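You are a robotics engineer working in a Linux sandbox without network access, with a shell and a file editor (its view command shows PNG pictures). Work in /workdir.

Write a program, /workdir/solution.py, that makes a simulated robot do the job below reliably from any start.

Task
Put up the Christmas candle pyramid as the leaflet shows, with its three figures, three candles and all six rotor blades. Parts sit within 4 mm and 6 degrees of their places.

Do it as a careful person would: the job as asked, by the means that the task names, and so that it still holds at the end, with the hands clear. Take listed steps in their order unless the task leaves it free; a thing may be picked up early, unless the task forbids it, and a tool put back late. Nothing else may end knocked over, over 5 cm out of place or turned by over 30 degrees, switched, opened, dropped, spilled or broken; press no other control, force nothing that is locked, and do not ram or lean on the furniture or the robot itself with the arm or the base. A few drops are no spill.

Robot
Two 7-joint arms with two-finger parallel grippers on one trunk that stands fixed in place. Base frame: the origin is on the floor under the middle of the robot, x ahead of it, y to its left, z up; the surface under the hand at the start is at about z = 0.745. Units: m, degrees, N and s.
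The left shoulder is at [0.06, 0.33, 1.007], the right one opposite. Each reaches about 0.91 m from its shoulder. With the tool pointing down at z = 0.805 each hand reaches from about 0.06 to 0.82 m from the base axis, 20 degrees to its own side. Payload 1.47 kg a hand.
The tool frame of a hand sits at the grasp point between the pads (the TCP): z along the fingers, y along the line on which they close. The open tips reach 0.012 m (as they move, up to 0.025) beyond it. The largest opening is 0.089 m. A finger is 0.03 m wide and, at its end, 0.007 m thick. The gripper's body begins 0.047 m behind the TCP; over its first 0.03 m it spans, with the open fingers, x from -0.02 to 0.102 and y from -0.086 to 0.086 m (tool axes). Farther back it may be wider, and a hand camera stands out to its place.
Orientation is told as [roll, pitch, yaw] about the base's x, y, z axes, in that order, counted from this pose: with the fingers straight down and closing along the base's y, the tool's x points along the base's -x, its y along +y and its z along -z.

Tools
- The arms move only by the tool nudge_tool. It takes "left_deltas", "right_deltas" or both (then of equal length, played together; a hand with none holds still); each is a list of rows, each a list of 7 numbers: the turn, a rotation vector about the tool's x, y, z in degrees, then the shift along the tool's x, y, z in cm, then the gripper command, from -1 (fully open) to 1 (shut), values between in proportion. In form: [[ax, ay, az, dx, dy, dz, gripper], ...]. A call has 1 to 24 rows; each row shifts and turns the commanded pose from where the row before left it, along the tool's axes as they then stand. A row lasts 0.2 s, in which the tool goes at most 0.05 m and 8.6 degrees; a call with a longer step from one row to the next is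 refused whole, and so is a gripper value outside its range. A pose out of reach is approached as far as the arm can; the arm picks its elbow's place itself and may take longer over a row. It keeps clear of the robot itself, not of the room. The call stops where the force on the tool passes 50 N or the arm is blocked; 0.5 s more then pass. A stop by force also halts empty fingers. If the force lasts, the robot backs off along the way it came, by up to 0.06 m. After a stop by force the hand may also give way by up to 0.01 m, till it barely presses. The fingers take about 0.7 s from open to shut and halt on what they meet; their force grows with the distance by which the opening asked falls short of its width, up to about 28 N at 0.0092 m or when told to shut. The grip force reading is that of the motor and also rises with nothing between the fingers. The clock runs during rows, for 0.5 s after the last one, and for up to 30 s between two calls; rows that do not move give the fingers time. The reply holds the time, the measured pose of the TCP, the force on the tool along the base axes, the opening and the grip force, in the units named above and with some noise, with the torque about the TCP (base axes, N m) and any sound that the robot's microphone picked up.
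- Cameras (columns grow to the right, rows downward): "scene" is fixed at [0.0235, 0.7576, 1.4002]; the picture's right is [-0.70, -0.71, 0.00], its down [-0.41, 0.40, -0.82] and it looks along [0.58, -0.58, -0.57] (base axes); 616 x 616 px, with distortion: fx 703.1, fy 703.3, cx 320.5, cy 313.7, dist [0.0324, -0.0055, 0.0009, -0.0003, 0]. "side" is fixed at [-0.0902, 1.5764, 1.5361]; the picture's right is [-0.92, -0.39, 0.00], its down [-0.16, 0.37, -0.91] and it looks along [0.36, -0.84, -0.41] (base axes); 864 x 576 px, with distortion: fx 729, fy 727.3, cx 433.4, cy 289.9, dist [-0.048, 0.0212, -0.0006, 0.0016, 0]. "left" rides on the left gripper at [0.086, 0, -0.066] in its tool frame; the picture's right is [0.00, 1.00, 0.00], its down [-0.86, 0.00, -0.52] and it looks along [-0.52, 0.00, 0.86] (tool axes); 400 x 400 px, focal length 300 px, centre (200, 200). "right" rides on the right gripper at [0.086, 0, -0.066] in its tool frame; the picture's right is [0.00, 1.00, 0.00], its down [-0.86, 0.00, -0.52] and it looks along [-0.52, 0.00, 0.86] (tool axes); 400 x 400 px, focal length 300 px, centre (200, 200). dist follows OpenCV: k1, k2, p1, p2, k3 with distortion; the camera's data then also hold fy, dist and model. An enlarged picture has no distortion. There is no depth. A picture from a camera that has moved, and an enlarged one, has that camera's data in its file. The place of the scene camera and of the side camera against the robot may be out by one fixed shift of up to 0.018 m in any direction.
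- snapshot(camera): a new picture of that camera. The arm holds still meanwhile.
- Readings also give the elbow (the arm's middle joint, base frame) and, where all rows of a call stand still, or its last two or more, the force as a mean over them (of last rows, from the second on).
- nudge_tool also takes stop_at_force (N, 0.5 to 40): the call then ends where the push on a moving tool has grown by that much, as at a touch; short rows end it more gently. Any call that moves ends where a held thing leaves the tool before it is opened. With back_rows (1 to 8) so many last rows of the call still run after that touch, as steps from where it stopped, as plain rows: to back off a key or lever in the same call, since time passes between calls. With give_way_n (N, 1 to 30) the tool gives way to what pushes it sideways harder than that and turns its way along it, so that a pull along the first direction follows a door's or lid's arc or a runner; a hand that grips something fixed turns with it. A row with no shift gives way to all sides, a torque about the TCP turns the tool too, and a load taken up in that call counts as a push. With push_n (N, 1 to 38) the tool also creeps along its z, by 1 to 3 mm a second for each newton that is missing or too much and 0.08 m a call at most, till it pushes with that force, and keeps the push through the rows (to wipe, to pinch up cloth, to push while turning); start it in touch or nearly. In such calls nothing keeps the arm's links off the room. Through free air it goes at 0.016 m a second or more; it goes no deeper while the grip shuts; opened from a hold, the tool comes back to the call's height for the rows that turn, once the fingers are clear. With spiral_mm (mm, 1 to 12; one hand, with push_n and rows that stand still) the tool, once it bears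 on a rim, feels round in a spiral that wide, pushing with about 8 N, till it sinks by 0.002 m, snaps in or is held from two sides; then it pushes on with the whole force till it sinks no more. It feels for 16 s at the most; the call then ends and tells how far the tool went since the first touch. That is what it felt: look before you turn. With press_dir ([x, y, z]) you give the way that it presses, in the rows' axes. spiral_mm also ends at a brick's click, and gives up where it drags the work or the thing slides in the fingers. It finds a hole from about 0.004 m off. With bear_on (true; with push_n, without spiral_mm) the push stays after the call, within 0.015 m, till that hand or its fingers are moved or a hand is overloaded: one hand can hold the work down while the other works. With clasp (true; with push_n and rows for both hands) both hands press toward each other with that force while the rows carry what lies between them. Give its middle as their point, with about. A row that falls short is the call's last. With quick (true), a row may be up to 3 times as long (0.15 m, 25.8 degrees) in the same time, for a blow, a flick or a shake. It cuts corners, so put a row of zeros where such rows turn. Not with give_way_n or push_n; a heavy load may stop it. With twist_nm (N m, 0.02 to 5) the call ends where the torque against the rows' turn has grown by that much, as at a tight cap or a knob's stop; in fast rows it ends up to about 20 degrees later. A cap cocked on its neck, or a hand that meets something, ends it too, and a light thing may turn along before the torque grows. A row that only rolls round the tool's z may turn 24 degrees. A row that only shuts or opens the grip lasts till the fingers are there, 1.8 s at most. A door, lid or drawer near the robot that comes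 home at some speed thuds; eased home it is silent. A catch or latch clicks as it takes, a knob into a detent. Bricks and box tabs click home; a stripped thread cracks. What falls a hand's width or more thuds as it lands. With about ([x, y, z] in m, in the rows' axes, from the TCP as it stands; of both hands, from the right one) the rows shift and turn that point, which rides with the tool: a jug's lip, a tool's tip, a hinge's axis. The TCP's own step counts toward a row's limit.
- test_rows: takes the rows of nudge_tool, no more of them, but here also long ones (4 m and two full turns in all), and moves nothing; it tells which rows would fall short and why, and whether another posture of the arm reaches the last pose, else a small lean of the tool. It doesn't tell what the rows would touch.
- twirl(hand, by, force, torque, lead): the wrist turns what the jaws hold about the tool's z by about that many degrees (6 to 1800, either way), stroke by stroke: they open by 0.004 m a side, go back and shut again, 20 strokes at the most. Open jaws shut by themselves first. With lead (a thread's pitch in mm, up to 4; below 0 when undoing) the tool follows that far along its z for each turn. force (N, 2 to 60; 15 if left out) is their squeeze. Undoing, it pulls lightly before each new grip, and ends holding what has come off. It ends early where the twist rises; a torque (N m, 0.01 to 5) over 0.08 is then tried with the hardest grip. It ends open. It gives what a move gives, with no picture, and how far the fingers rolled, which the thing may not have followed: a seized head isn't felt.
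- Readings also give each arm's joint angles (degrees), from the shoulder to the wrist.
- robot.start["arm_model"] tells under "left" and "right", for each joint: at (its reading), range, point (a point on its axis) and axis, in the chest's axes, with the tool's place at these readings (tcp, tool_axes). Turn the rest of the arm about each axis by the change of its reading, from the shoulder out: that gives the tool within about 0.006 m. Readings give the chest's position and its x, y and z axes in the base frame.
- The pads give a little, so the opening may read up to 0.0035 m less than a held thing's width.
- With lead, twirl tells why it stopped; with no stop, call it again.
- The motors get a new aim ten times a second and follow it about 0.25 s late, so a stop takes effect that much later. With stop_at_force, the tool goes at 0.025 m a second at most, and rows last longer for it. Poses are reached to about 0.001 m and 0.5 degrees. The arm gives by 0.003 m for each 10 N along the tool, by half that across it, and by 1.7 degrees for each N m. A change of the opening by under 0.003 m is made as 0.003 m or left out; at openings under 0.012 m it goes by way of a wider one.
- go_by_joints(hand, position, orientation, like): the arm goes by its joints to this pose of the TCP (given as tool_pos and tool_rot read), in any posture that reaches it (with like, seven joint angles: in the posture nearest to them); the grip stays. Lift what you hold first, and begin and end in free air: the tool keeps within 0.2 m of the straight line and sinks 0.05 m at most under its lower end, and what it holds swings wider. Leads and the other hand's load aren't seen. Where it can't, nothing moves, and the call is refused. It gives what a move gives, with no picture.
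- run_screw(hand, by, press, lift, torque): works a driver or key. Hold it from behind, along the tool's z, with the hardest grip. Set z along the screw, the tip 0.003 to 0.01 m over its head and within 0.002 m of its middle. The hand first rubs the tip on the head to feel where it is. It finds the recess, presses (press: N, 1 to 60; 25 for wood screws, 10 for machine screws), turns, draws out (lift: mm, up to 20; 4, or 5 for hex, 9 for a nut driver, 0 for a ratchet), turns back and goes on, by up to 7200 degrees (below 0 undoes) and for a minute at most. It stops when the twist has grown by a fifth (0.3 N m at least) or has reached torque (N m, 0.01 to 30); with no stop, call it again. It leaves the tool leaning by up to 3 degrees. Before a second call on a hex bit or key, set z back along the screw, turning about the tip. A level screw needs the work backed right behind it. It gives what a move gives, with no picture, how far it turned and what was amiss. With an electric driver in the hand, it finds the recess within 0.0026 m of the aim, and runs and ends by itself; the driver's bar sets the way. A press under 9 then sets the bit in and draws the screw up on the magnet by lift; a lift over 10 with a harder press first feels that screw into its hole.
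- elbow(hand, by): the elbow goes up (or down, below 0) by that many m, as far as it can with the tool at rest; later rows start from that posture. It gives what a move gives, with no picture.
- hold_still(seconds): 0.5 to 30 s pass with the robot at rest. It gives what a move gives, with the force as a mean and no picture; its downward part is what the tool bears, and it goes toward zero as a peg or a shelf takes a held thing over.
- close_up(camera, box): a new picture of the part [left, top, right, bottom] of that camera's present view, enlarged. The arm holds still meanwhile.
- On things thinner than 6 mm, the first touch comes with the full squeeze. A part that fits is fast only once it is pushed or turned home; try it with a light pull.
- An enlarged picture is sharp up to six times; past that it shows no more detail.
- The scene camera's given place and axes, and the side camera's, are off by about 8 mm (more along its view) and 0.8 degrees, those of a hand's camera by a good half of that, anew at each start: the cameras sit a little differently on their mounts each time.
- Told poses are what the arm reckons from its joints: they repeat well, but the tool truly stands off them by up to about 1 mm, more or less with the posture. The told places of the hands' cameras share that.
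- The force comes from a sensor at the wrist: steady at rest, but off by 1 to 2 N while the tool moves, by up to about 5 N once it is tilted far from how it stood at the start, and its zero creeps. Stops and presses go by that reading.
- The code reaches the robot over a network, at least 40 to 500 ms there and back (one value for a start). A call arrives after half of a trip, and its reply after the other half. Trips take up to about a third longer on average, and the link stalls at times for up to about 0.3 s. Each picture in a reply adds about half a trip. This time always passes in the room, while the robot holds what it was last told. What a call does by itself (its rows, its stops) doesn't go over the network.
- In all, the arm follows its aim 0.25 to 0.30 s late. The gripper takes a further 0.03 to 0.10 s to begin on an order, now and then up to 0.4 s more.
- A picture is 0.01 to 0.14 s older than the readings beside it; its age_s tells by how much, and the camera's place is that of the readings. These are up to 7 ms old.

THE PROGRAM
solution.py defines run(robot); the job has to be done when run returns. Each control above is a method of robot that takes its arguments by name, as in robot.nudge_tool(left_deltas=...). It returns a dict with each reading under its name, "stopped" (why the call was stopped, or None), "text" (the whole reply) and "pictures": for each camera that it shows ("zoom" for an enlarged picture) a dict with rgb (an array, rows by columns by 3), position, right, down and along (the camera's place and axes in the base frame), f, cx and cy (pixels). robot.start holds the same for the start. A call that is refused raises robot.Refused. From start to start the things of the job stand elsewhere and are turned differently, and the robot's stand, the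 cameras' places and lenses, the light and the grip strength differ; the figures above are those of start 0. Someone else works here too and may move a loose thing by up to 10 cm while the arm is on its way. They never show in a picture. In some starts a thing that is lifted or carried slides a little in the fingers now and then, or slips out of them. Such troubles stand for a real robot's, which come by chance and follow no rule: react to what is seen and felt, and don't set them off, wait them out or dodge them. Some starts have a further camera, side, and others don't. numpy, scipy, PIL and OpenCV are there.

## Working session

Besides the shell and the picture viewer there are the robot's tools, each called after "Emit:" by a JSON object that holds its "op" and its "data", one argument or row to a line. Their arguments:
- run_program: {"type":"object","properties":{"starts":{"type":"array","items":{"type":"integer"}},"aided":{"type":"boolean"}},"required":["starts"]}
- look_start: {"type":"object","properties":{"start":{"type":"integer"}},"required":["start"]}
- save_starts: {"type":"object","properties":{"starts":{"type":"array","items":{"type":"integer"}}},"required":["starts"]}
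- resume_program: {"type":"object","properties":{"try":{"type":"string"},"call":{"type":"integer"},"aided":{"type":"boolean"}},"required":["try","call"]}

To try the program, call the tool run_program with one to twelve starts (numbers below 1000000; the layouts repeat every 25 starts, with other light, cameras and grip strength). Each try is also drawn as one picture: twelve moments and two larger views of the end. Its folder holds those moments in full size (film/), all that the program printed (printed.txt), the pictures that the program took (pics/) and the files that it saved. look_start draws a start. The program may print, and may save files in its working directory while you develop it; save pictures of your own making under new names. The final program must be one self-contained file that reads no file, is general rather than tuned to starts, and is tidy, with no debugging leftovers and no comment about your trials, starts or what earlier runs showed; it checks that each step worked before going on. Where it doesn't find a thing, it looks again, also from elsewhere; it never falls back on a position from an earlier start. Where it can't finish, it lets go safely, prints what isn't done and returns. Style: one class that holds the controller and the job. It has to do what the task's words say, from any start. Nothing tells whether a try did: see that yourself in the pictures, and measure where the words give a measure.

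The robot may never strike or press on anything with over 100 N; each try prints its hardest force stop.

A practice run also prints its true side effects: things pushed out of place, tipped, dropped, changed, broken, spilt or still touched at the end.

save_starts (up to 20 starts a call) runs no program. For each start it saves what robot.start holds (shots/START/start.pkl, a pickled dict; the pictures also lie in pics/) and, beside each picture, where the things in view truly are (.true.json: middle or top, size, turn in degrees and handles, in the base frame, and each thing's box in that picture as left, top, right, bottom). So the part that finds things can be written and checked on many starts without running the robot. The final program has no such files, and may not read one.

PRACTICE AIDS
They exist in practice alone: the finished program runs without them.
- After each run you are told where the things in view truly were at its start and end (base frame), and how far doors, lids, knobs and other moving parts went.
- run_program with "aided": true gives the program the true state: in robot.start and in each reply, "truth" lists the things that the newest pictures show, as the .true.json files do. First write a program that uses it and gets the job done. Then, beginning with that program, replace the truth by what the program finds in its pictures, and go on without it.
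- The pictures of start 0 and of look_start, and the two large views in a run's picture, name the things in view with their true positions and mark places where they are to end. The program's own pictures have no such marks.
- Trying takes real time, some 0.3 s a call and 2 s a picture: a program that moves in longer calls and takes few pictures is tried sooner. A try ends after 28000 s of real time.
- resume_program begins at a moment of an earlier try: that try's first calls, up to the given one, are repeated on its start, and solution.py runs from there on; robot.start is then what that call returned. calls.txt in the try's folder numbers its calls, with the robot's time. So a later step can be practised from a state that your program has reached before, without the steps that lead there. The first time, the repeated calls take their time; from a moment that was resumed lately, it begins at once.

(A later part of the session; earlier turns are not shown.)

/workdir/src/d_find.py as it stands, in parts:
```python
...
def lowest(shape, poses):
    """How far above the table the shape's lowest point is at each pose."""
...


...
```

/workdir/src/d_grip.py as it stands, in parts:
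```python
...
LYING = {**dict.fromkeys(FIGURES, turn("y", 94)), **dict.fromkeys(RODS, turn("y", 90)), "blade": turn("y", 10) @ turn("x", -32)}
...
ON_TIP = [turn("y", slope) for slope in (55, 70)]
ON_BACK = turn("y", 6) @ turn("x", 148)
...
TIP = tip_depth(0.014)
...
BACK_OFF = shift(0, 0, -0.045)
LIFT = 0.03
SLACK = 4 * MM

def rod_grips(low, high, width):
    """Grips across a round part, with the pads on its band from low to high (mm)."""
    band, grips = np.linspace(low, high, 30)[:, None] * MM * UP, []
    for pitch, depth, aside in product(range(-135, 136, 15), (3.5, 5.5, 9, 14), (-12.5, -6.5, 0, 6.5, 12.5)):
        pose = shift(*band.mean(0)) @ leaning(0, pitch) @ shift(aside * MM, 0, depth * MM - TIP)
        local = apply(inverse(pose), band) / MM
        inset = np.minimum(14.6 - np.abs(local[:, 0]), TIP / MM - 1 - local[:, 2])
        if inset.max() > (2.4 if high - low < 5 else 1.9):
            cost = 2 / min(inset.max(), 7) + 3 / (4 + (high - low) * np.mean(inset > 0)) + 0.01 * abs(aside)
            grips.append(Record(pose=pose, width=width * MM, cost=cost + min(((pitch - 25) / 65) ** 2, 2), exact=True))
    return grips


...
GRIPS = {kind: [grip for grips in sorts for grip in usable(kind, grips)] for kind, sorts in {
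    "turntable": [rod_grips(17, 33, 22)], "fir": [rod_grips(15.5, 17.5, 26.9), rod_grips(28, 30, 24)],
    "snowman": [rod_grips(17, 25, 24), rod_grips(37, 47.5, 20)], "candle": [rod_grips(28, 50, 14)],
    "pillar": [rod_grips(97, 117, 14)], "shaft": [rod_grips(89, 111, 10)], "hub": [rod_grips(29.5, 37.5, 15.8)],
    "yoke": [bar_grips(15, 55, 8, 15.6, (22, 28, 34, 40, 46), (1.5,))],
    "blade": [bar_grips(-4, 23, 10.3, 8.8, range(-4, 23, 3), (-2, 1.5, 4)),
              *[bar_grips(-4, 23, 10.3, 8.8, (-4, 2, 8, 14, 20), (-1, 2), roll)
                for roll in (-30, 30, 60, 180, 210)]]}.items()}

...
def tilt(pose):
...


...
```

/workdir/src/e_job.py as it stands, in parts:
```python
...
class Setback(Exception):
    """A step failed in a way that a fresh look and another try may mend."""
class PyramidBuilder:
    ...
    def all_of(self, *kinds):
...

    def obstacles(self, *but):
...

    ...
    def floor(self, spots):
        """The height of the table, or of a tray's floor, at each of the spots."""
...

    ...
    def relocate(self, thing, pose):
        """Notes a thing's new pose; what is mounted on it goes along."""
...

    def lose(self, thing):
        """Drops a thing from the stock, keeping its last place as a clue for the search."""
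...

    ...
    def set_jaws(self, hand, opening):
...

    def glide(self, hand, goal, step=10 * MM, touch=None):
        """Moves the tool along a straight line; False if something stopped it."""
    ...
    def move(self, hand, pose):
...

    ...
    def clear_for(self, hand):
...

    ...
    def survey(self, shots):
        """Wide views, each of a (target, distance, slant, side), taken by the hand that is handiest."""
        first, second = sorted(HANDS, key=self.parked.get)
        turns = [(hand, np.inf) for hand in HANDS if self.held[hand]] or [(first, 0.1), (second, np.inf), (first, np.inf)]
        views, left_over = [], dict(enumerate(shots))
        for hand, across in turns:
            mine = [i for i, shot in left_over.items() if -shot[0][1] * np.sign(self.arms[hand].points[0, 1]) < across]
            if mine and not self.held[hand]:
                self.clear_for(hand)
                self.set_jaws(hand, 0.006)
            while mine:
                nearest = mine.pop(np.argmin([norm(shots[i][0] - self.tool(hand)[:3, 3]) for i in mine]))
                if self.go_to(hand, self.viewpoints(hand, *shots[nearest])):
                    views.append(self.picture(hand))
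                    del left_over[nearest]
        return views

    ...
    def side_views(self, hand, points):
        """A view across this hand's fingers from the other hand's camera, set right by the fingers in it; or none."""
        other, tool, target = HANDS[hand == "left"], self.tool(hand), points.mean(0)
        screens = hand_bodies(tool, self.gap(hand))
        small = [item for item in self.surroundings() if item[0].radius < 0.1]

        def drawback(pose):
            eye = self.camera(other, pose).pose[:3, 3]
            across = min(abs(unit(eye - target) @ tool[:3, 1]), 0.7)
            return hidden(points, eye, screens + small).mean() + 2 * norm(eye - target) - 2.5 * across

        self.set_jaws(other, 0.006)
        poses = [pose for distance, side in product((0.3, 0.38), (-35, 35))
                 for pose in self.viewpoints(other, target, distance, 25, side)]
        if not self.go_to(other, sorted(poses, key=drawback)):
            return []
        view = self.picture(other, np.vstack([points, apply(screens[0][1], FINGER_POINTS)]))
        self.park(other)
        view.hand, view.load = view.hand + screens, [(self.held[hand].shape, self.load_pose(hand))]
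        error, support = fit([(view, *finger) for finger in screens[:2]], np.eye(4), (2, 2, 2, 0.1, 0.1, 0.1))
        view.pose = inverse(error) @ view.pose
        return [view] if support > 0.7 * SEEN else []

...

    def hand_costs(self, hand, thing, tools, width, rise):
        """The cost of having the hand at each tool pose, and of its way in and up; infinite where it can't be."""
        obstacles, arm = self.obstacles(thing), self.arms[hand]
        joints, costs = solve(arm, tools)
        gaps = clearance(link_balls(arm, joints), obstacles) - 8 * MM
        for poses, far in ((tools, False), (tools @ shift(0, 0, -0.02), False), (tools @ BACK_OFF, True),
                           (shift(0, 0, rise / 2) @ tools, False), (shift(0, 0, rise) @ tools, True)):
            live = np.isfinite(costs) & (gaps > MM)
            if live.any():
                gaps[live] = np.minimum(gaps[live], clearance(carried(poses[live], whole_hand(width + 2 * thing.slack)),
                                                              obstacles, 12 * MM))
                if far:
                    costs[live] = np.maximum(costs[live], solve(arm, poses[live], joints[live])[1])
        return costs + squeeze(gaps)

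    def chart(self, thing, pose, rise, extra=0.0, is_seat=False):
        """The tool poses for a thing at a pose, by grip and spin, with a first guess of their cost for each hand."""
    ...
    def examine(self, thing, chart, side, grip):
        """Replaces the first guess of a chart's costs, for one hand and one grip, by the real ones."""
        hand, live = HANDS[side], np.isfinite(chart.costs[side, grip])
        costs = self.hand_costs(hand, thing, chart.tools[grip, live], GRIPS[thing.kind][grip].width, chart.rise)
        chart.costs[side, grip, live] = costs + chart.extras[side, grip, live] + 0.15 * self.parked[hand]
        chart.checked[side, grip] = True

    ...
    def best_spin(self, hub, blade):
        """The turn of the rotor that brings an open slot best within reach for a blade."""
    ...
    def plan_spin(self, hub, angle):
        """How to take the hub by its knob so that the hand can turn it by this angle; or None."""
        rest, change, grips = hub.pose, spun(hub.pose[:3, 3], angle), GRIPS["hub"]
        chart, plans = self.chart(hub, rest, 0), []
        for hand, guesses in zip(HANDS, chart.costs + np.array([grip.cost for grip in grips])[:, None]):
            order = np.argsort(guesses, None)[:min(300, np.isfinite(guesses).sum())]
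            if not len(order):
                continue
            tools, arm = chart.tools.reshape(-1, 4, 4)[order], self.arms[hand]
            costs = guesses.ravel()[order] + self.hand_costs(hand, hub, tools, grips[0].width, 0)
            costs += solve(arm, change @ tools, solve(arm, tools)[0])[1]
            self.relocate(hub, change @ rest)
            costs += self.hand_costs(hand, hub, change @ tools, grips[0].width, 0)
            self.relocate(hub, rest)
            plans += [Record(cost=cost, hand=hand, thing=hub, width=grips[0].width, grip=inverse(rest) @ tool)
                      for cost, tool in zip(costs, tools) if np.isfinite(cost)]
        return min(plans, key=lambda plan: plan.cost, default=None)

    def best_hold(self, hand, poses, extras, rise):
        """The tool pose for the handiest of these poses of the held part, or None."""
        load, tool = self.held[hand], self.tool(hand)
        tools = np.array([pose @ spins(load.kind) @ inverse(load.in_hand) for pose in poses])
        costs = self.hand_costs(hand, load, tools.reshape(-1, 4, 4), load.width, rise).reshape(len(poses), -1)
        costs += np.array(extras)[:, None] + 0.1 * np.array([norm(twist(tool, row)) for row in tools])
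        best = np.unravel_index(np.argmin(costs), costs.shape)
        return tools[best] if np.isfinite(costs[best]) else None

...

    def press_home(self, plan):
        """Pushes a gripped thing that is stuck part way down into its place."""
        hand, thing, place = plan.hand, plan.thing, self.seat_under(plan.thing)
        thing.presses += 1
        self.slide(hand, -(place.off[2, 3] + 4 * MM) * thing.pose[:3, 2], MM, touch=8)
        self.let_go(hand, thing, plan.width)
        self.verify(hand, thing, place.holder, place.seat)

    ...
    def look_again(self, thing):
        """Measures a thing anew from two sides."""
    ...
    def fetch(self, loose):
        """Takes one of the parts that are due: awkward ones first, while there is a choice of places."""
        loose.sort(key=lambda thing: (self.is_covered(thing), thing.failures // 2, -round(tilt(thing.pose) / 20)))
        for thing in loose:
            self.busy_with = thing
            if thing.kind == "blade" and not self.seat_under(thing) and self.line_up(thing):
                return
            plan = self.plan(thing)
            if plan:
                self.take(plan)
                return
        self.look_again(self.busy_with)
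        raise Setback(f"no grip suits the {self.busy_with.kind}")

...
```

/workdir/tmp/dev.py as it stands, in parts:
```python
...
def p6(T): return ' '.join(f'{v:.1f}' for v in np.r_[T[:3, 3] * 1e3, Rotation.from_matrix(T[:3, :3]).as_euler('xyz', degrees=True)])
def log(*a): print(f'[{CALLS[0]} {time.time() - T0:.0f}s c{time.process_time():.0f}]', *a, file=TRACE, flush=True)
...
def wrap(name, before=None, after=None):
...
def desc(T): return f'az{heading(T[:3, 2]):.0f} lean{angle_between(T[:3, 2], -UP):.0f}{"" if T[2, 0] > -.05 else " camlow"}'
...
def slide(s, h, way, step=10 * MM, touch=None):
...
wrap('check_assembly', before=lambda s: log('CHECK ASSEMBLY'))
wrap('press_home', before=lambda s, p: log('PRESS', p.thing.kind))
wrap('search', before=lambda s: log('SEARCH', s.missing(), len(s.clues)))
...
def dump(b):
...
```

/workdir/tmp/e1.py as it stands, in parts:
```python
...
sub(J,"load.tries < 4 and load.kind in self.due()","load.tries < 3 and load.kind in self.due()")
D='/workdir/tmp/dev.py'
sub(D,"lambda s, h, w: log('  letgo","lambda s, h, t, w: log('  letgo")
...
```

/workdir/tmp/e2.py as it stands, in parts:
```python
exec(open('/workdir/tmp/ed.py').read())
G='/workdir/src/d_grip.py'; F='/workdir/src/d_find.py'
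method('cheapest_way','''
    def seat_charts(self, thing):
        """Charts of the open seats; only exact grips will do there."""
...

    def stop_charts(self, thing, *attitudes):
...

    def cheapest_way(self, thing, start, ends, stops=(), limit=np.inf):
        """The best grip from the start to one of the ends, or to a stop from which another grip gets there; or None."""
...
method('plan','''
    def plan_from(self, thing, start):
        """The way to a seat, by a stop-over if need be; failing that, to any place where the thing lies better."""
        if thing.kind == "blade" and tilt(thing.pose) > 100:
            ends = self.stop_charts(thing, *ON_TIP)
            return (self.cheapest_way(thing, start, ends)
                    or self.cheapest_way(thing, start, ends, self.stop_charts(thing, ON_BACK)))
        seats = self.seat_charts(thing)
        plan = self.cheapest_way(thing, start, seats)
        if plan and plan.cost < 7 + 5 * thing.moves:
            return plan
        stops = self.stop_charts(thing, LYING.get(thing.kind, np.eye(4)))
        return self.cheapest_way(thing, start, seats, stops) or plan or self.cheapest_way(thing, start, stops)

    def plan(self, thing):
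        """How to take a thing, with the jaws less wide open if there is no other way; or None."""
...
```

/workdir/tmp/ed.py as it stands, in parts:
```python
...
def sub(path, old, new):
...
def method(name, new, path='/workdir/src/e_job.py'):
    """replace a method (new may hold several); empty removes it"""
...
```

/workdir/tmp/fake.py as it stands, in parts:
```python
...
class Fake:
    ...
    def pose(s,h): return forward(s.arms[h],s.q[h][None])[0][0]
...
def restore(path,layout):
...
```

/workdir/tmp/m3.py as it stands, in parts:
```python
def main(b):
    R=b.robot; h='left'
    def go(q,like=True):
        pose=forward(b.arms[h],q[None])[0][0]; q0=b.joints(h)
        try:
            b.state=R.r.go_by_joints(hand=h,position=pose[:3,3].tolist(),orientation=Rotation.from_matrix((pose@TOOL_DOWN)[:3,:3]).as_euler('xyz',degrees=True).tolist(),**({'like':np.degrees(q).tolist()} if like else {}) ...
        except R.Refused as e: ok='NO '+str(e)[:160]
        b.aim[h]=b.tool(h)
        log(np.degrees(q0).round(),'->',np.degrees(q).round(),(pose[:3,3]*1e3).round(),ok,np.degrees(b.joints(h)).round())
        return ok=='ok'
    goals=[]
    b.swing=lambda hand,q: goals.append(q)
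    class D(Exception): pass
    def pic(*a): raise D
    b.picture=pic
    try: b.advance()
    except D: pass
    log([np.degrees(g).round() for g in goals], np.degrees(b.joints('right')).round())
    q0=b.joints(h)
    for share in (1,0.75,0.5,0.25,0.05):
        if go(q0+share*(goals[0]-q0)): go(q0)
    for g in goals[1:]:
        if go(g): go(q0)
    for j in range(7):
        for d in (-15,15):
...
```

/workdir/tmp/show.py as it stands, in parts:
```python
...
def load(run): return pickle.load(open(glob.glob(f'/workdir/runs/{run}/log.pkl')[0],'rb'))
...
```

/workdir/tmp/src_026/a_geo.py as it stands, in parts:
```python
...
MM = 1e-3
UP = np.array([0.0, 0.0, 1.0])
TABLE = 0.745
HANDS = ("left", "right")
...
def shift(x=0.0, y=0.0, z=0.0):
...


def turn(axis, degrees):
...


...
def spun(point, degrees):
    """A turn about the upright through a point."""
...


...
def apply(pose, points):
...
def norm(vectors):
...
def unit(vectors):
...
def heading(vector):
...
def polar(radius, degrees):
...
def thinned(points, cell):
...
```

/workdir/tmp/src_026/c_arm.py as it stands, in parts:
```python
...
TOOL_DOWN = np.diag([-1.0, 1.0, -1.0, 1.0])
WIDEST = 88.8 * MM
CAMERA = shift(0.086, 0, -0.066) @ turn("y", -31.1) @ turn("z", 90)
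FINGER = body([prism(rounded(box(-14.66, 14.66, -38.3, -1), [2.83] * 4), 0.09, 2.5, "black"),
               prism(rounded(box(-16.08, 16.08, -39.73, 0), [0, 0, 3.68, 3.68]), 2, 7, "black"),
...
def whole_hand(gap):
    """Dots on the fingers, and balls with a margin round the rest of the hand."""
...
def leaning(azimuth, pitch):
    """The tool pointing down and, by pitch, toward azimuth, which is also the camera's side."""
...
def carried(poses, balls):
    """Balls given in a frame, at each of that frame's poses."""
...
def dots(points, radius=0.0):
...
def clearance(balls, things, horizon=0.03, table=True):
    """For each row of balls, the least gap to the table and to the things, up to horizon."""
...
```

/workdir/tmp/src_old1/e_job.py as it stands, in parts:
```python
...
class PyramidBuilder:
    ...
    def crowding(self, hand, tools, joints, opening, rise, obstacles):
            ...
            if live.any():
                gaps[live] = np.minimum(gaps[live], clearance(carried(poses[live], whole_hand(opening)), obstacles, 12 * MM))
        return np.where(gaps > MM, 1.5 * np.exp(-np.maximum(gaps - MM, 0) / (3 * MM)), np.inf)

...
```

```bash
cd /workdir; sed -i 's/for roll in (-30, 30, 60, 180, 210)/for roll in (-30, 30, 60, 180, 210, 240)/' src/d_grip.py; cat > tmp/mc.py <<'E'
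exec(open('tmp/fake.py').read())
import re
rng=np.random.default_rng(int(sys.argv[1])); N=int(sys.argv[2]); kinds=sys.argv[3].split(',')
S=[]
for run in ('026_start28','026_start32','026_start41','026_start86','023_start52','023_start70','022_start73'):
    for l in open(f'runs/{run}/trace.txt'):
        if '] TAKE' in l:
            ck=f'runs/{run}/ck{l.split()[0][1:]}.pkl'; w=l.split('TAKE')[1].split()
            if os.path.exists(ck) and w[0] in kinds: S.append((ck,int(run[-2:]),w[0],np.array(list(map(float,w[1:4])))*MM))
def chain(b,t):
    out=[]
    for i in range(5):
        if t.kind=='blade' and tilt(t.pose)<100:
            hub=b.all_of('hub')[0]; a=b.best_spin(hub,t)
            if a: b.relocate(hub,spun(hub.pose[:3,3],a)@hub.pose); out.append(f'spin{a}')
        p=b.plan(t)
        if not p: return False,out
        out.append(f'{p.cost:.1f}{"t" if t.slack<SLACK else ""}')
        if p.stop is None: return True,out
        t.pose=p.stop; t.moves+=1
        if t.kind=='blade' and abs(t.pose[2,0])>.6:
            t.pose=shift(*t.pose[:3,3])@turn('z',heading(t.pose[:3,0]))@LYING['blade']; t.pose=shift(0,0,b.floor(t.pose[None,:3,3])[0]-TABLE-lowest(t.shape,t.pose))@t.pose; out.append('tip')
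    return False,out
if __name__=='__main__':
  bad=[]
  for n in range(N):
    ck,lay,kind,pos=S[rng.integers(len(S))]; r,b=restore(ck,lay); b.phantoms=[]
    if any(b.held.values()): continue
    t=min(b.all_of(kind),key=lambda t:norm(t.pose[:3,3]-pos)); t.failures=t.moves=0; pl=b.all_of('plinth')[0].pose[:3,3]
    for k in range(200):
        att=LYING.get(kind,np.eye(4)) if kind!='blade' or rng.random()<.6 else ON_BACK
        if kind=='hub' and rng.random()<.4: att=turn('y',117)
        c=pos+(pl-pos)*rng.random()+rng.normal(0,.06,3); P=turn('z',rng.uniform(0,360))@att; P[:3,3]=c-P[:3,:3]@t.shape.middle
        P[2,3]+=b.floor(c[None])[0]-TABLE-lowest(t.shape,P)+.3*MM
        if c[0]>.43 and c[0]<.83 and clearance(dots(apply(P,t.shape.skin)),b.obstacles(t),table=False)>-.3*MM: break
    t.pose=P; t0=time.time(); ok,out=chain(b,t)
    print(ok,ck[5:],kind,p6(P).round(),f'r{norm((c-pl)[:2])*1e3:.0f}',out,f'{time.time()-t0:.0f}s',flush=True)
    if not ok: bad.append((ck,lay,kind,pos,P))
  pickle.dump(bad,open(f'tmp/bad{sys.argv[1]}.pkl','wb'))
E
(OMP_NUM_THREADS=1 timeout 500 python3 tmp/mc.py 1 40 blade > tmp/mc1.txt 2>&1 &  OMP_NUM_THREADS=1 timeout 500 python3 tmp/mc.py 2 60 fir,snowman,candle,pillar,shaft,yoke,hub,turntable > tmp/mc2.txt 2>&1; wait); for f in tmp/mc1.txt tmp/mc2.txt; do grep -c True $f; grep -v True $f; done; grep True tmp/mc1.txt | head -20
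```

```text
28
False 023_start52/ck602.pkl blade [624. -62. 761. 148.   6.   3.] r117 [] 9s
False 026_start86/ck844.pkl blade [745. 103. 761. 148.   6. -78.] r169 [] 0s
False 026_start86/ck566.pkl blade [ 712.  106.  761.  148.    6. -104.] r130 [] 0s
False 026_start41/ck557.pkl blade [ 734. -125.  761.  148.    6.  160.] r170 [] 5s
False 026_start86/ck622.pkl blade [832. -17. 761. 148.   6. 144.] r234 [] 3s
False 026_start28/ck799.pkl blade [ 577. -124.  767.  148.    6.  -59.] r217 [] 3s
False 023_start70/ck1244.pkl blade [758.  57. 761. 148.   6. 120.] r130 [] 4s
False 023_start70/ck1462.pkl blade [675.  20. 761. 148.   6.  10.] r136 [] 0s
False 026_start32/ck597.pkl blade [647. -94. 761. 148.   6. -16.] r115 [] 0s
False 026_start28/ck624.pkl blade [ 625. -468.  761.  148.    6.   86.] r474 [] 3s
False 023_start70/ck1183.pkl blade [740.  82. 759. -32.  10. 102.] r124 [] 3s
False 022_start73/ck910.pkl blade [ 636. -563.  761.  148.    6.   41.] r151 [] 0s
47
<sys>:0: UserWarning: Gimbal lock detected. Setting third angle to zero since it is not possible to uniquely determine all angles.
False 026_start32/ck439.pkl shaft [ 687.  198.  756. -164.   90.    0.] r219 [] 1s
False 026_start32/ck439.pkl shaft [ 821.   21.  750. -127.   90.    0.] r103 [] 0s
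False 026_start86/ck428.pkl pillar [742. 365. 752.  73.  90.   0.] r199 [] 1s
False 026_start86/ck397.pkl pillar [543. 432. 758.  10.  90.   0.] r260 [] 1s
False 023_start52/ck238.pkl candle [ 563. -179.  758.  -44.   90.    0.] r236 [] 5s
False 023_start70/ck247.pkl candle [ 528. -155.  758.  -72.   90.    0.] r238 [] 5s
False 026_start86/ck249.pkl candle [ 610.   40.  752. -155.   90.    0.] r114 [] 3s
False 023_start70/ck311.pkl candle [641. -10. 752. 173.  90.   0.] r115 [] 6s
False 022_start73/ck582.pkl candle [ 461. -411.  752.  103.   90.    0.] r106 [] 0s
False 026_start28/ck354.pkl pillar [796. 246. 752. -91.  90.   0.] r311 [] 0s
False 026_start32/ck244.pkl candle [782. -71. 752. -65.  90.   0.] r106 [] 0s
False 023_start52/ck329.pkl pillar [787.  90. 752. -86.  90.   0.] r142 [] 0s
False 026_start32/ck373.pkl pillar [591. 136. 752.   2.  90.   0.] r135 [] 0s
True 023_start52/ck509.pkl blade [ 766. -133.  761.  148.    6.   73.] r172 ['7.2', 'tip', '2.6'] 4s
True 023_start70/ck1286.pkl blade [486.  73. 759. -32.  10. -63.] r120 ['9.1', '2.7'] 3s
True 023_start70/ck758.pkl blade [541. -13. 761. 148.   6. 161.] r145 ['14.7', '5.9', 'tip', '2.9'] 5s
True 026_start86/ck566.pkl blade [488.  40. 761. 148.   6.  -7.] r159 ['6.5', 'tip', '2.7'] 2s
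True 026_start86/ck729.pkl blade [760.  -4. 759. -32.  10. 118.] r175 ['8.5', '2.8'] 5s
True 026_start32/ck720.pkl blade [ 612. -100.  759.  -32.   10.  153.] r158 ['3.7'] 0s
True 026_start32/ck531.pkl blade [ 421. -185.  759.  -32.   10.  -18.] r313 ['2.8'] 0s
True 023_start52/ck649.pkl blade [617. -48. 761. 148.   6. 130.] r119 ['14.3', '6.0', 'tip', '3.5'] 6s
True 022_start73/ck983.pkl blade [ 449. -506.  759.  -32.   10.   95.] r118 ['11.0', '3.7'] 3s
True 026_start32/ck563.pkl blade [584. -91. 761. 148.   6. -18.] r136 ['6.1', 'tip', '3.5'] 3s
True 022_start73/ck983.pkl blade [ 486. -514.  759.  -32.   10.  127.] r111 ['5.6'] 3s
True 026_start32/ck981.pkl blade [480.  96. 759. -32.  10. -47.] r198 ['3.3'] 1s
True 023_start70/ck1462.pkl blade [ 789.  159.  759.  -32.   10. -157.] r146 ['8.1', '2.6'] 3s
True 023_start70/ck758.pkl blade [ 712.  -15.  759.  -32.   10. -177.] r133 ['spin30', '4.2'] 1s
True 026_start86/ck774.pkl blade [479.  47. 759. -32.  10.  -7.] r155 ['3.2'] 0s
True 023_start70/ck1136.pkl blade [706. 162. 759. -32.  10. 134.] r114 ['9.3', '3.3'] 3s
True 023_start70/ck895.pkl blade [625. -14. 759. -32.  10.  14.] r119 ['10.4', '3.6'] 4s
True 023_start70/ck1136.pkl blade [452.  -5. 761. 148.   6.  -4.] r156 ['6.0', 'tip', '3.5'] 3s
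True 026_start86/ck774.pkl blade [713.  48. 759. -32.  10.  58.] r140 ['9.4', '3.5'] 3s
True 026_start28/ck683.pkl blade [419. -37. 759. -32.  10. -45.] r210 ['4.3'] 3s
```

```bash
cd /workdir; cat > tmp/e3.py <<'E'
exec(open('/workdir/tmp/ed.py').read())
G='/workdir/src/d_grip.py'; F='/workdir/src/d_find.py'
method('plan_from','''
    def plan_from(self, thing, start):
        """The way to a seat, by a stop-over if need be; failing that, to any place where the thing lies better."""
        flipped = thing.kind == "blade" and tilt(thing.pose) > 100
        ends = self.stop_charts(thing, *ON_TIP) if flipped else self.seat_charts(thing)
        plan = self.cheapest_way(thing, start, ends)
        if plan and plan.cost < 7 + 5 * thing.moves:
            return plan
        stops = self.stop_charts(thing, ON_BACK if flipped else LYING.get(thing.kind, np.eye(4)))
        plan = self.cheapest_way(thing, start, ends, stops) or plan
        return plan or (self.cheapest_way(thing, start, stops) if thing.moves < 3 else None)
''')
sub(J,"    def hand_costs(self, hand, thing, tools, width, rise):","    def hand_costs(self, hand, thing, tools, opening, rise):")
sub(J,"whole_hand(width + 2 * thing.slack)),\n                                                              obstacles, 12 * MM))","whole_hand(opening)), obstacles, 12 * MM))")
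sub(J,"""        costs = self.hand_costs(hand, thing, chart.tools[grip, live], GRIPS[thing.kind][grip].width, chart.rise)
""","""        opening = GRIPS[thing.kind][grip].width + 2 * thing.slack
        costs = self.hand_costs(hand, thing, chart.tools[grip, live], opening, chart.rise)
""")
sub(J,"chart, plans = self.chart(hub, rest, 0), []","chart, opening, plans = self.chart(hub, rest, 0), grips[0].width + 2 * hub.slack, []")
sub(J,"self.hand_costs(hand, hub, tools, grips[0].width, 0)","self.hand_costs(hand, hub, tools, opening, 0)")
sub(J,"self.hand_costs(hand, hub, change @ tools, grips[0].width, 0)","self.hand_costs(hand, hub, change @ tools, opening, 0)")
sub(J,"""        costs = self.hand_costs(hand, load, tools.reshape(-1, 4, 4), load.width, rise).reshape(len(poses), -1)
""","""        costs = self.hand_costs(hand, load, tools.reshape(-1, 4, 4), load.width + 2 * load.slack, rise).reshape(len(poses), -1)
""")
sub(J,"    def best_hold(self,",'''    def plan_shove(self, thing):
        """How to push a thing with the shut fingers to where more grips suit it; or None."""
        points, obstacles = apply(thing.pose, thinned(thing.shape.skin, 3 * MM)), self.obstacles(thing)
        wedged, plans = clearance(dots(points + MM * UP), obstacles, 0), []
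        for way in [polar(1, angle) for angle in range(0, 360, 20)] if wedged > -2.5 * MM else ():
            sweep = np.linspace(0.005, 0.04, 8)[:, None, None] * way + points + MM * UP
            length = 0.005 * np.sum(np.cumprod([clearance(dots(row), obstacles) > wedged - MM for row in sweep]))
            spots = self.luck.choice(points, 250) - self.luck.uniform(0.004, 0.025, (250, 1)) * way
            tools = np.array([shift(*spot) @ leaning(self.luck.uniform(-180, 180), self.luck.uniform(0, 55))
                              @ shift(16 * MM, 0, -TIP) for spot in spots])
            tools = tools[clearance(carried(shift(*0.008 * way) @ tools, whole_hand(NARROW)), [thing], table=False) < 0]
            if length < 0.015 or not len(tools):
                continue
            grips = np.isfinite(self.chart(thing, shift(*length * way) @ thing.pose, LIFT).costs).sum()
            push = (length + 0.005) * way
            for hand in HANDS:
                costs = self.hand_costs(hand, None, tools, NARROW, 0) + 30 * norm(np.cross(tools[:, :3, 3] - points.mean(0), way))
                for share in (0.5, 1):
                    live = np.isfinite(costs)
                    costs[live] += self.hand_costs(hand, thing, shift(*share * push) @ tools[live], NARROW, 0) / 2
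                plans.append(Record(cost=costs.min() - np.log(1 + grips) - 40 * length + self.luck.random(), hand=hand,
                                    tool=tools[np.argmin(costs)], push=push))
        return min((plan for plan in plans if np.isfinite(plan.cost)), key=lambda plan: plan.cost, default=None)

    def best_hold(self,''')
sub(J,"    def press_home(self,",'''    def shove(self, thing):
        """Pushes a thing that no grip suits a little way off, if the fingers can get at it."""
        plan = self.plan_shove(thing)
        if plan:
            self.clear_for(plan.hand)
            self.set_jaws(plan.hand, NARROW)
            self.move(plan.hand, plan.tool @ BACK_OFF)
            if self.glide(plan.hand, plan.tool, 3 * MM, touch=3):
                self.slide(plan.hand, plan.push, 3 * MM, touch=3)
                self.slide(plan.hand, -3 * MM * unit(plan.push))
            self.glide(plan.hand, self.aim[plan.hand] @ BACK_OFF, 5 * MM, touch=5)
            self.lose(thing)

    def press_home(self,''')
sub(J,'''        self.look_again(self.busy_with)
        raise Setback(f"no grip suits the {self.busy_with.kind}")''','''        thing = self.busy_with = loose[0]
        self.look_again(thing)
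        if not thing.parent and not self.plan(thing):
            self.shove(thing)
        raise Setback(f"no grip suited the {thing.kind} as it lay")''')
s=open(J).read(); s=s.replace("self.set_jaws(hand, 0.006)","self.set_jaws(hand, NARROW)").replace("self.set_jaws(other, 0.006)","self.set_jaws(other, NARROW)"); open(J,'w').write(s)
sub('/workdir/src/c_arm.py',"WIDEST = 88.8 * MM\n","WIDEST = 88.8 * MM\nNARROW = 6 * MM\n")
sub(G,'''def rod_grips(low, high, width):
    """Grips across a round part, with the pads on its band from low to high (mm)."""''','''def rod_grips(low, high, width, exact=True):
    """Grips across a round part, with the pads on its band from low to high (mm); inexact ones only move it aside."""''')
sub(G,"    for pitch, depth, aside in product(range(-135, 136, 15), (3.5, 5.5, 9, 14), (-12.5, -6.5, 0, 6.5, 12.5)):",
"    pitches = range(-135, 136, 15) if exact else (*range(-135, -44, 15), *range(45, 136, 15))\n    for pitch, depth, aside in product(pitches, (3.5, 5.5, 9, 14), (-12.5, -6.5, 0, 6.5, 12.5) if exact else (-9, 0, 9)):")
sub(G,"** 2, 2), exact=True))","** 2, 2), exact=exact))")
sub(G,'''"candle": [rod_grips(28, 50, 14)],
    "pillar": [rod_grips(97, 117, 14)], "shaft": [rod_grips(89, 111, 10)], "hub"''','''"candle": [rod_grips(28, 50, 14), rod_grips(3, 22, 14, False)],
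    "pillar": [rod_grips(97, 117, 14), rod_grips(10, 30, 14, False), rod_grips(55, 75, 14, False)],
    "shaft": [rod_grips(89, 111, 10), rod_grips(4, 26, 10, False), rod_grips(45, 67, 10, False)], "hub"''')
D='/workdir/tmp/dev.py'
sub(D,"wrap('press_home'","wrap('plan_shove', after=lambda s, p, t: log('SHOVE', t.kind, p6(t.pose), p and (p.hand, round(p.cost, 1), p6(p.tool), desc(p.tool), (p.push * 1e3).round())))\nwrap('press_home'")
M='/workdir/tmp/mc.py'
sub(M,"        if not p: return False,out\n","""        if not p:
            p=b.plan_shove(t)
            if not p: return False,out
            t.pose=shift(*(p.push-.005*unit(p.push)))@t.pose; out.append(f'shove{(p.push[:2]*1e3).round()}{desc(p.tool)}'); continue
""")
sub(M,"range(5)","range(7)")
E
python3 tmp/e3.py; cp tmp/bad1.pkl tmp/badA.pkl; cp tmp/bad2.pkl tmp/badB.pkl; cat > tmp/mc2.py <<'E'
import sys; name=sys.argv[1]; sys.argv=['','1','1','blade']
exec(open('tmp/mc.py').read().split('if __name__')[0])
for ck,lay,kind,pos,P in pickle.load(open(f'tmp/bad{name}.pkl','rb')):
    r,b=restore(ck,lay); t=min(b.all_of(kind),key=lambda t:norm(t.pose[:3,3]-pos)); t.failures=t.moves=0; t.pose=P; t0=time.time(); ok,out=chain(b,t)
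    print(ok,ck[5:],kind,p6(P).round(),out,f'{time.time()-t0:.0f}s',flush=True)
E
(OMP_NUM_THREADS=1 timeout 560 python3 tmp/mc2.py A > tmp/mc1.txt 2>&1 &  OMP_NUM_THREADS=1 timeout 560 python3 tmp/mc2.py B > tmp/mc2.txt 2>&1; wait); cat tmp/mc1.txt tmp/mc2.txt
```

```text
False 023_start52/ck602.pkl blade [624. -62. 761. 148.   6.   3.] [] 14s
False 026_start86/ck844.pkl blade [745. 103. 761. 148.   6. -78.] ['shove[-22.  39.]az68 ln46', 'shove[23. 39.]az50 ln45', 'shove[ -8. -44.]az-92 ln32', 'shove[23. 39.]az34 ln36', 'shove[  8. -44.]az-87 ln52', 'shove[-42. -15.]az42 ln48', 'shove[ 42. -15.]az67 ln40'] 44s
False 026_start86/ck566.pkl blade [ 712.  106.  761.  148.    6. -104.] ['shove[42. 15.]az83 ln25', 'shove[-40.   0.]az10 ln20', 'shove[42. 15.]az77 ln24', 'shove[42. 15.]az39 ln17', 'shove[-8. 44.]az2 ln18', 'shove[-42. -15.]az-60 ln20', 'shove[34. 29.]az53 ln18'] 38s
True 026_start41/ck557.pkl blade [ 734. -125.  761.  148.    6.  160.] ['shove[ 8. 44.]az46 ln22', '17.1', '7.3', 'tip', '3.3'] 18s
True 026_start86/ck622.pkl blade [832. -17. 761. 148.   6. 144.] ['shove[ -8. -44.]az25 ln46', '15.8t', '7.7', 'tip', '2.4'] 15s
False 026_start28/ck799.pkl blade [ 577. -124.  767.  148.    6.  -59.] ['shove[-15. -13.]az-50 ln11', 'shove[ 7. 39.]az15 ln27', 'shove[  8. -44.]az27 ln32', 'shove[-15.  26.]az108 ln40', 'shove[ 15. -26.]az130 ln19', 'shove[-19.   7.]az-51 ln12', 'shove[19. -7.]az145 ln8'] 68s
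False 023_start70/ck1244.pkl blade [758.  57. 761. 148.   6. 120.] [] 7s
False 023_start70/ck1462.pkl blade [675.  20. 761. 148.   6.  10.] ['shove[  8. -44.]az75 ln39', 'shove[ 8. 44.]az87 ln46', 'shove[23. 39.]az84 ln53', 'shove[23. 39.]az64 ln52', 'shove[ 8. 44.]az75 ln52', 'shove[-8. 44.]az-81 ln45', 'shove[-8. 44.]az-87 ln24'] 34s
True 026_start32/ck597.pkl blade [647. -94. 761. 148.   6. -16.] ['shove[-45.   0.]az24 ln47', '6.1', 'tip', '3.9'] 8s
False 026_start28/ck624.pkl blade [ 625. -468.  761.  148.    6.   86.] ['shove[ -8. -44.]az72 ln11', 'shove[-45.   0.]az-45 ln12', 'shove[42. 15.]az-132 ln5', 'shove[-42.  15.]az-76 ln1', 'shove[-34.  29.]az13 ln6', 'shove[-23. -39.]az75 ln2', 'shove[45.  0.]az-127 ln44'] 62s
True 023_start70/ck1183.pkl blade [740.  82. 759. -32.  10. 102.] ['shove[-23.  19.]az-88 ln45', '10.0', '2.7'] 12s
True 022_start73/ck910.pkl blade [ 636. -563.  761.  148.    6.   41.] ['shove[34. 29.]az19 ln54', 'shove[34. 29.]az-146 ln10', '15.1', '5.8', 'tip', '3.2'] 22s
<sys>:0: UserWarning: Gimbal lock detected. Setting third angle to zero since it is not possible to uniquely determine all angles.
True 026_start32/ck439.pkl shaft [ 687.  198.  756. -164.   90.    0.] ['12.1', '3.6'] 2s
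False 026_start32/ck439.pkl shaft [ 821.   21.  750. -127.   90.    0.] [] 4s
False 026_start86/ck428.pkl pillar [742. 365. 752.  73.  90.   0.] ['shove[-3. 20.]az42 ln23', 'shove[ 8. 44.]az-76 ln23', 'shove[ -8. -44.]az73 ln14', 'shove[ 8. 44.]az-44 ln10', 'shove[ -8. -44.]az-9 ln16', 'shove[ 23. -39.]az-65 ln48', 'shove[ 8. 44.]az61 ln44'] 39s
True 026_start86/ck397.pkl pillar [543. 432. 758.  10.  90.   0.] ['shove[-23. -39.]az16 ln3', '2.7'] 14s
False 023_start52/ck238.pkl candle [ 563. -179.  758.  -44.   90.    0.] [] 12s
False 023_start70/ck247.pkl candle [ 528. -155.  758.  -72.   90.    0.] ['shove[ 13. -22.]az153 ln38', 'shove[13. 22.]az99 ln13'] 39s
True 026_start86/ck249.pkl candle [ 610.   40.  752. -155.   90.    0.] ['shove[-42.  15.]az-71 ln16', '3.5'] 19s
True 023_start70/ck311.pkl candle [641. -10. 752. 173.  90.   0.] ['shove[-45.   0.]az109 ln43', '3.2'] 16s
True 022_start73/ck582.pkl candle [ 461. -411.  752.  103.   90.    0.] ['shove[-22.  39.]az-95 ln5', '3.0'] 6s
False 026_start28/ck354.pkl pillar [796. 246. 752. -91.  90.   0.] [] 3s
True 026_start32/ck244.pkl candle [782. -71. 752. -65.  90.   0.] ['shove[23. 39.]az53 ln35', 'shove[ -8. -44.]az50 ln41', '12.2', '2.9'] 20s
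False 023_start52/ck329.pkl pillar [787.  90. 752. -86.  90.   0.] ['shove[  8. -44.]az41 ln16', 'shove[ 23. -39.]az-44 ln28'] 12s
True 026_start32/ck373.pkl pillar [591. 136. 752.   2.  90.   0.] ['shove[-34. -29.]az64 ln23', '9.0', '2.7'] 8s
```

```bash
cd /workdir; ls; wc -l src/*.py; ls runs | tail -8; cat tmp/mk.py; cat tmp/dev.py
```

```text
pics
runs
shots
solution.py
src
start0
tmp
   321 src/a_geo.py
    58 src/b_parts.py
   167 src/c_arm.py
   301 src/d_find.py
   105 src/d_grip.py
  1166 src/e_job.py
  2118 total
023_start64
023_start70
024_start64
025_start64
026_start28
026_start32
026_start41
026_start86
import sys,glob,base64,zlib
src=''.join(open(f).read() for f in sorted(glob.glob('/workdir/src/*.py')))
if len(sys.argv)>1:
    ck=base64.b64encode(zlib.compress(open(sys.argv[2],'rb').read())).decode() if len(sys.argv)>2 else ''
    src+=open('/workdir/tmp/dev.py').read()+f'RESUME = {ck!r}\n'+open(sys.argv[1]).read()
open('/workdir/solution.py','w').write(src); compile(src,'s','exec')


# ======================================================== development only
import pickle, time, traceback, base64, zlib
TRACE = open('trace.txt', 'w'); PICS = []; FITS = []; T0 = time.time(); CALLS = [0]; B = [None]; TRUTH = {}
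def p6(T): return ' '.join(f'{v:.1f}' for v in np.r_[T[:3, 3] * 1e3, Rotation.from_matrix(T[:3, :3]).as_euler('xyz', degrees=True)])
def log(*a): print(f'[{CALLS[0]} {time.time() - T0:.0f}s c{time.process_time():.0f}]', *a, file=TRACE, flush=True)
class Proxy:
    def __init__(s, r): s.r = r; s.start = r.start; s.Refused = r.Refused
    def __getattr__(s, n):
        def call(**k):
            CALLS[0] += 1
            try: out = getattr(s.r, n)(**k)
            except s.Refused as e: CALLS[0] -= 1; log('   REFUSED', n, str(e)[:300], {a: np.round(v, 3).tolist() for a, v in k.items() if a in ('position', 'orientation', 'like')}); raise
            if out.get('stopped'): log('   stop', n, str(out['stopped'])[:70], [out[h + '_ft_force'] for h in HANDS if h + '_deltas' in k or k.get('hand') == h])
            if 'truth' in out and out['pictures']: TRUTH[CALLS[0]] = out['truth']
            heard = [l for l in out['text'].split('\n') if any(w in l for w in ('heard', 'sound', 'thud', 'click', 'crack'))]
            if heard: log('   SOUND', heard)
            return out
        return call
NAMES = {id(s): k for k, s in SHAPES.items()}; NAMES[id(FINGER)] = 'finger'
_fit = fit; QUIET = [0]
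def fit(sights, pose, spread, frame=None, others=(), search=True):
    out, sup = _fit(sights, pose, spread, frame, others, search)
    if sights and not QUIET[0] and hasattr(sights[0][0], 'n') and (NAMES[id(sights[0][1])] != 'finger' or len(sights) == 2):
        d = out @ inverse(pose); m = apply(pose @ sights[0][2], sights[0][1].middle)
        log(f'  fit#{len(FITS)}', NAMES[id(sights[0][1])], 'p', sorted({v.n for v, _, _ in sights}), f'sup {sup:.2f} by', ((apply(d, m) - m) * 1e3).round(1), Rotation.from_matrix(d[:3, :3]).as_rotvec(degrees=True).round(1), '->', p6(out))
        FITS.append(dict(sights=[(v.n, NAMES[id(s)], o) for v, s, o in sights], start=pose, pose=out, spread=spread, frame=frame, others=[(NAMES[id(s)], p) for s, p in others if id(s) in NAMES], poses={v.n: v.pose for v, _, _ in sights}))
    return out, sup
def brief(ts): return [(t.kind[:7], round(float(t.merit), 2), *(t.pose[:3, 3] * 1e3).round().astype(int).tolist(), round(tilt(t.pose))) for t in ts]
def quiet(f, tell):
    def g(*a):
        QUIET[0] += 1
        try: out = f(*a)
        finally: QUIET[0] -= 1
        if not QUIET[0]: tell(out, *a)
        return out
    return g
detect = quiet(detect, lambda o, kind, views, *a: log('  detect', kind, [v.n for v in views][::max(1, len(views) - 1)], [b[1:] for b in brief(o[:a[2] + 1])]))
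in_racks = quiet(in_racks, lambda o, *a: log('  racks', brief(o)))
appraise = quiet(appraise, lambda o, *a: log('  appraise', brief([o])))
def wrap(name, before=None, after=None):
    if not hasattr(PyramidBuilder, name): return
    old = getattr(PyramidBuilder, name)
    def new(s, *a, **k):
        if before: before(s, *a, **k)
        try: out = old(s, *a, **k)
        except Setback as e:
            if not hasattr(e, 'told'): e.told = 1; log('SETBACK in', name, ':', e)
            raise
        if after: after(s, out, *a, **k)
        return out
    setattr(PyramidBuilder, name, new)
def keep(s, v, hand, *a):
    v.n = len(PICS); PICS.append(dict(jpg=cv2.imencode('.png', v.rgb)[1], pose=v.pose, f=v.f, centre=v.centre, tool=v.tool, gap=v.gap, hand=hand, call=CALLS[0], load=(s.held[hand].kind, s.held[hand].in_hand.copy()) if s.held[hand] else None))
wrap('picture', after=keep)
wrap('calibrate', after=lambda s, o, h: log('calibrate', h, round(o[1], 2), p6(o[0])))
def desc(T): return f'az{heading(T[:3, 2]):.0f} lean{angle_between(T[:3, 2], -UP):.0f}{"" if T[2, 0] > -.05 else " camlow"}'
wrap('take', before=lambda s, p: log('TAKE', p.thing.kind, p6(p.thing.pose), p.hand, f'cost {p.cost:.1f} w{p.width * 1e3:.0f} s{p.thing.slack * 1e3:.0f}', desc(p.thing.pose @ p.grip), '' if p.stop is None else 'STOP ' + p6(p.stop)), after=lambda s, o, p: log('  lifted gap', s.gap(p.hand), 'F', s.force(p.hand)))
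def off(s, h, g): return p6(inverse(g) @ s.load_pose(h))
wrap('insert', before=lambda s, h, g: log('  insert', desc(s.tool(h)), 'seat', p6(g), 'from', off(s, h, g), 'F', s.force(h)), after=lambda s, o, h, g: log('  inserted', o, off(s, h, g), 'F', s.force(h)))
wrap('spin', before=lambda s, p, a: log('SPIN', a, p.hand, f'cost {p.cost:.1f}', desc(p.thing.pose @ p.grip)), after=lambda s, o, p, a: log('  spun', p6(p.thing.pose)))
wrap('lift', after=lambda s, o, h, idle: log('  dF', (s.force(h) - idle).round(1)))
wrap('let_go', before=lambda s, h, t, w: log('  letgo gap', s.gap(h), 'F', s.force(h)))
wrap('check_grip', after=lambda s, o, v: o or log('  SLID?'))
wrap('measure_grip', before=lambda s, vs: setattr(s.held[vs[0].side], 'was', s.held[vs[0].side].gripped), after=lambda s, o, vs: log('  MEASURED', len(vs), p6(inverse(s.held[vs[0].side].was) @ s.held[vs[0].side].gripped)))
_slide = PyramidBuilder.slide; PECKS = []
def slide(s, h, way, step=10 * MM, touch=None):
    o = _slide(s, h, way, step, touch)
    if touch in (3.5, 7) and s.held[h] and GOAL: PECKS.append((inverse(GOAL[0]) @ s.load_pose(h))[:3, 3].dot(1e3 * np.eye(3)).round(1).tolist())
    return o
PyramidBuilder.slide = slide; GOAL = []
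wrap('insert', before=lambda s, h, g: (GOAL.insert(0, g), PECKS.clear()), after=lambda s, o, h, g: log('  pecks', PECKS))
wrap('put_down', before=lambda s, h: log('PUTDOWN', s.held[h].kind))
wrap('verify', after=lambda s, o, h, t, *a: log('  VERIFIED', t.kind, t.parent is not None))
wrap('enter', after=lambda s, o, t, v: any(t is x for x in s.things) and log('  ENTER', brief([t]), 'seated' if t.parent else ''))
wrap('check_rotor', before=lambda s: log('CHECK ROTOR'), after=lambda s, o: log('  rotor', p6(s.all_of('hub')[0].pose), [p6(inverse(s.all_of('hub')[0].pose @ t.seat) @ t.pose) for t in s.all_of('blade') if t.parent]))
wrap('check_assembly', before=lambda s: log('CHECK ASSEMBLY'))
wrap('plan_shove', after=lambda s, p, t: log('SHOVE', t.kind, p6(t.pose), p and (p.hand, round(p.cost, 1), p6(p.tool), desc(p.tool), (p.push * 1e3).round())))
wrap('press_home', before=lambda s, p: log('PRESS', p.thing.kind))
wrap('search', before=lambda s: log('SEARCH', s.missing(), len(s.clues)))
wrap('lose', before=lambda s, t: log('LOSE', t.kind))
wrap('look_again', before=lambda s, t: log('LOOK AGAIN', t.kind))
for n in ('place', 'move', 'swing', 'nudge', 'outlook', 'fetch', 'check_load'): wrap(n)
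def state_of(b):
    ix = {id(t): i for i, t in enumerate(b.things)}
    d = {k: v for k, v in b.__dict__.items() if k not in ('robot', 'state', 'things', 'held', 'busy_with', 'phantoms') and not callable(v)}
    d['things'] = [{**{k: v for k, v in t.__dict__.items() if k != 'shape'}, 'parent': ix.get(id(t.parent))} for t in b.things]
    d['held'] = {h: ix.get(id(t)) for h, t in b.held.items()}; d['calls'] = CALLS[0]
    return d
def checkpoint(b, tag=''):
    pickle.dump(state_of(b), open(f'ck{CALLS[0]}.pkl', 'wb')); dump(b) if len(PICS) > getattr(dump, 'n', 0) + 25 else None
def dump(b):
    dump.n = len(PICS); pickle.dump(dict(pics=PICS, fits=FITS, state=state_of(b), truth=TRUTH), open('log.pkl', 'wb'))
def restore(robot, d):
    b = PyramidBuilder.__new__(PyramidBuilder)
    CALLS[0] = d.pop('calls'); b.__dict__.update(d); b.robot = robot; b.state = robot.start; b.busy_with = None; b.finished = False; b.phantoms = []; b.final_checks = 0; b.shaken = d.get('shaken', False)
    b.things = [Record(shape=SHAPES[t['kind']], **t) for t in d['things']]
    for t in b.things: t.slack = getattr(t, 'slack', SLACK); t.spins = getattr(t, 'spins', 0); t.presses = getattr(t, 'presses', 0); t.parent = None if t.parent is None else b.things[t.parent]
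    b.held = {h: None if i is None else b.things[i] for h, i in d['held'].items()}
    return b
STEPS = [0]; SETBACKS = []
class Enough(Exception): pass
def before_step(s):
    checkpoint(s); STEPS[0] += 1
    if len(SETBACKS) >= MOST_SETBACKS or time.time() - T0 > MOST_TIME or DONE(s): raise Enough()
wrap('advance', before=before_step)
wrap('recover', before=lambda s: SETBACKS.append(1))
MOST_SETBACKS = 10; MOST_TIME = 6500; DONE = lambda s: False
def run(robot):
    robot = Proxy(robot)
    b = B[0] = restore(robot, pickle.loads(zlib.decompress(base64.b64decode(RESUME)))) if RESUME else PyramidBuilder(robot)
    if RESUME: b.get_ready = lambda: None
    try: main(b)
    except Enough: log('ENOUGH'); print('dev stop')
    except BaseException: log(traceback.format_exc()); print(traceback.format_exc()[-300:])
    finally: dump(b); log('end')
```

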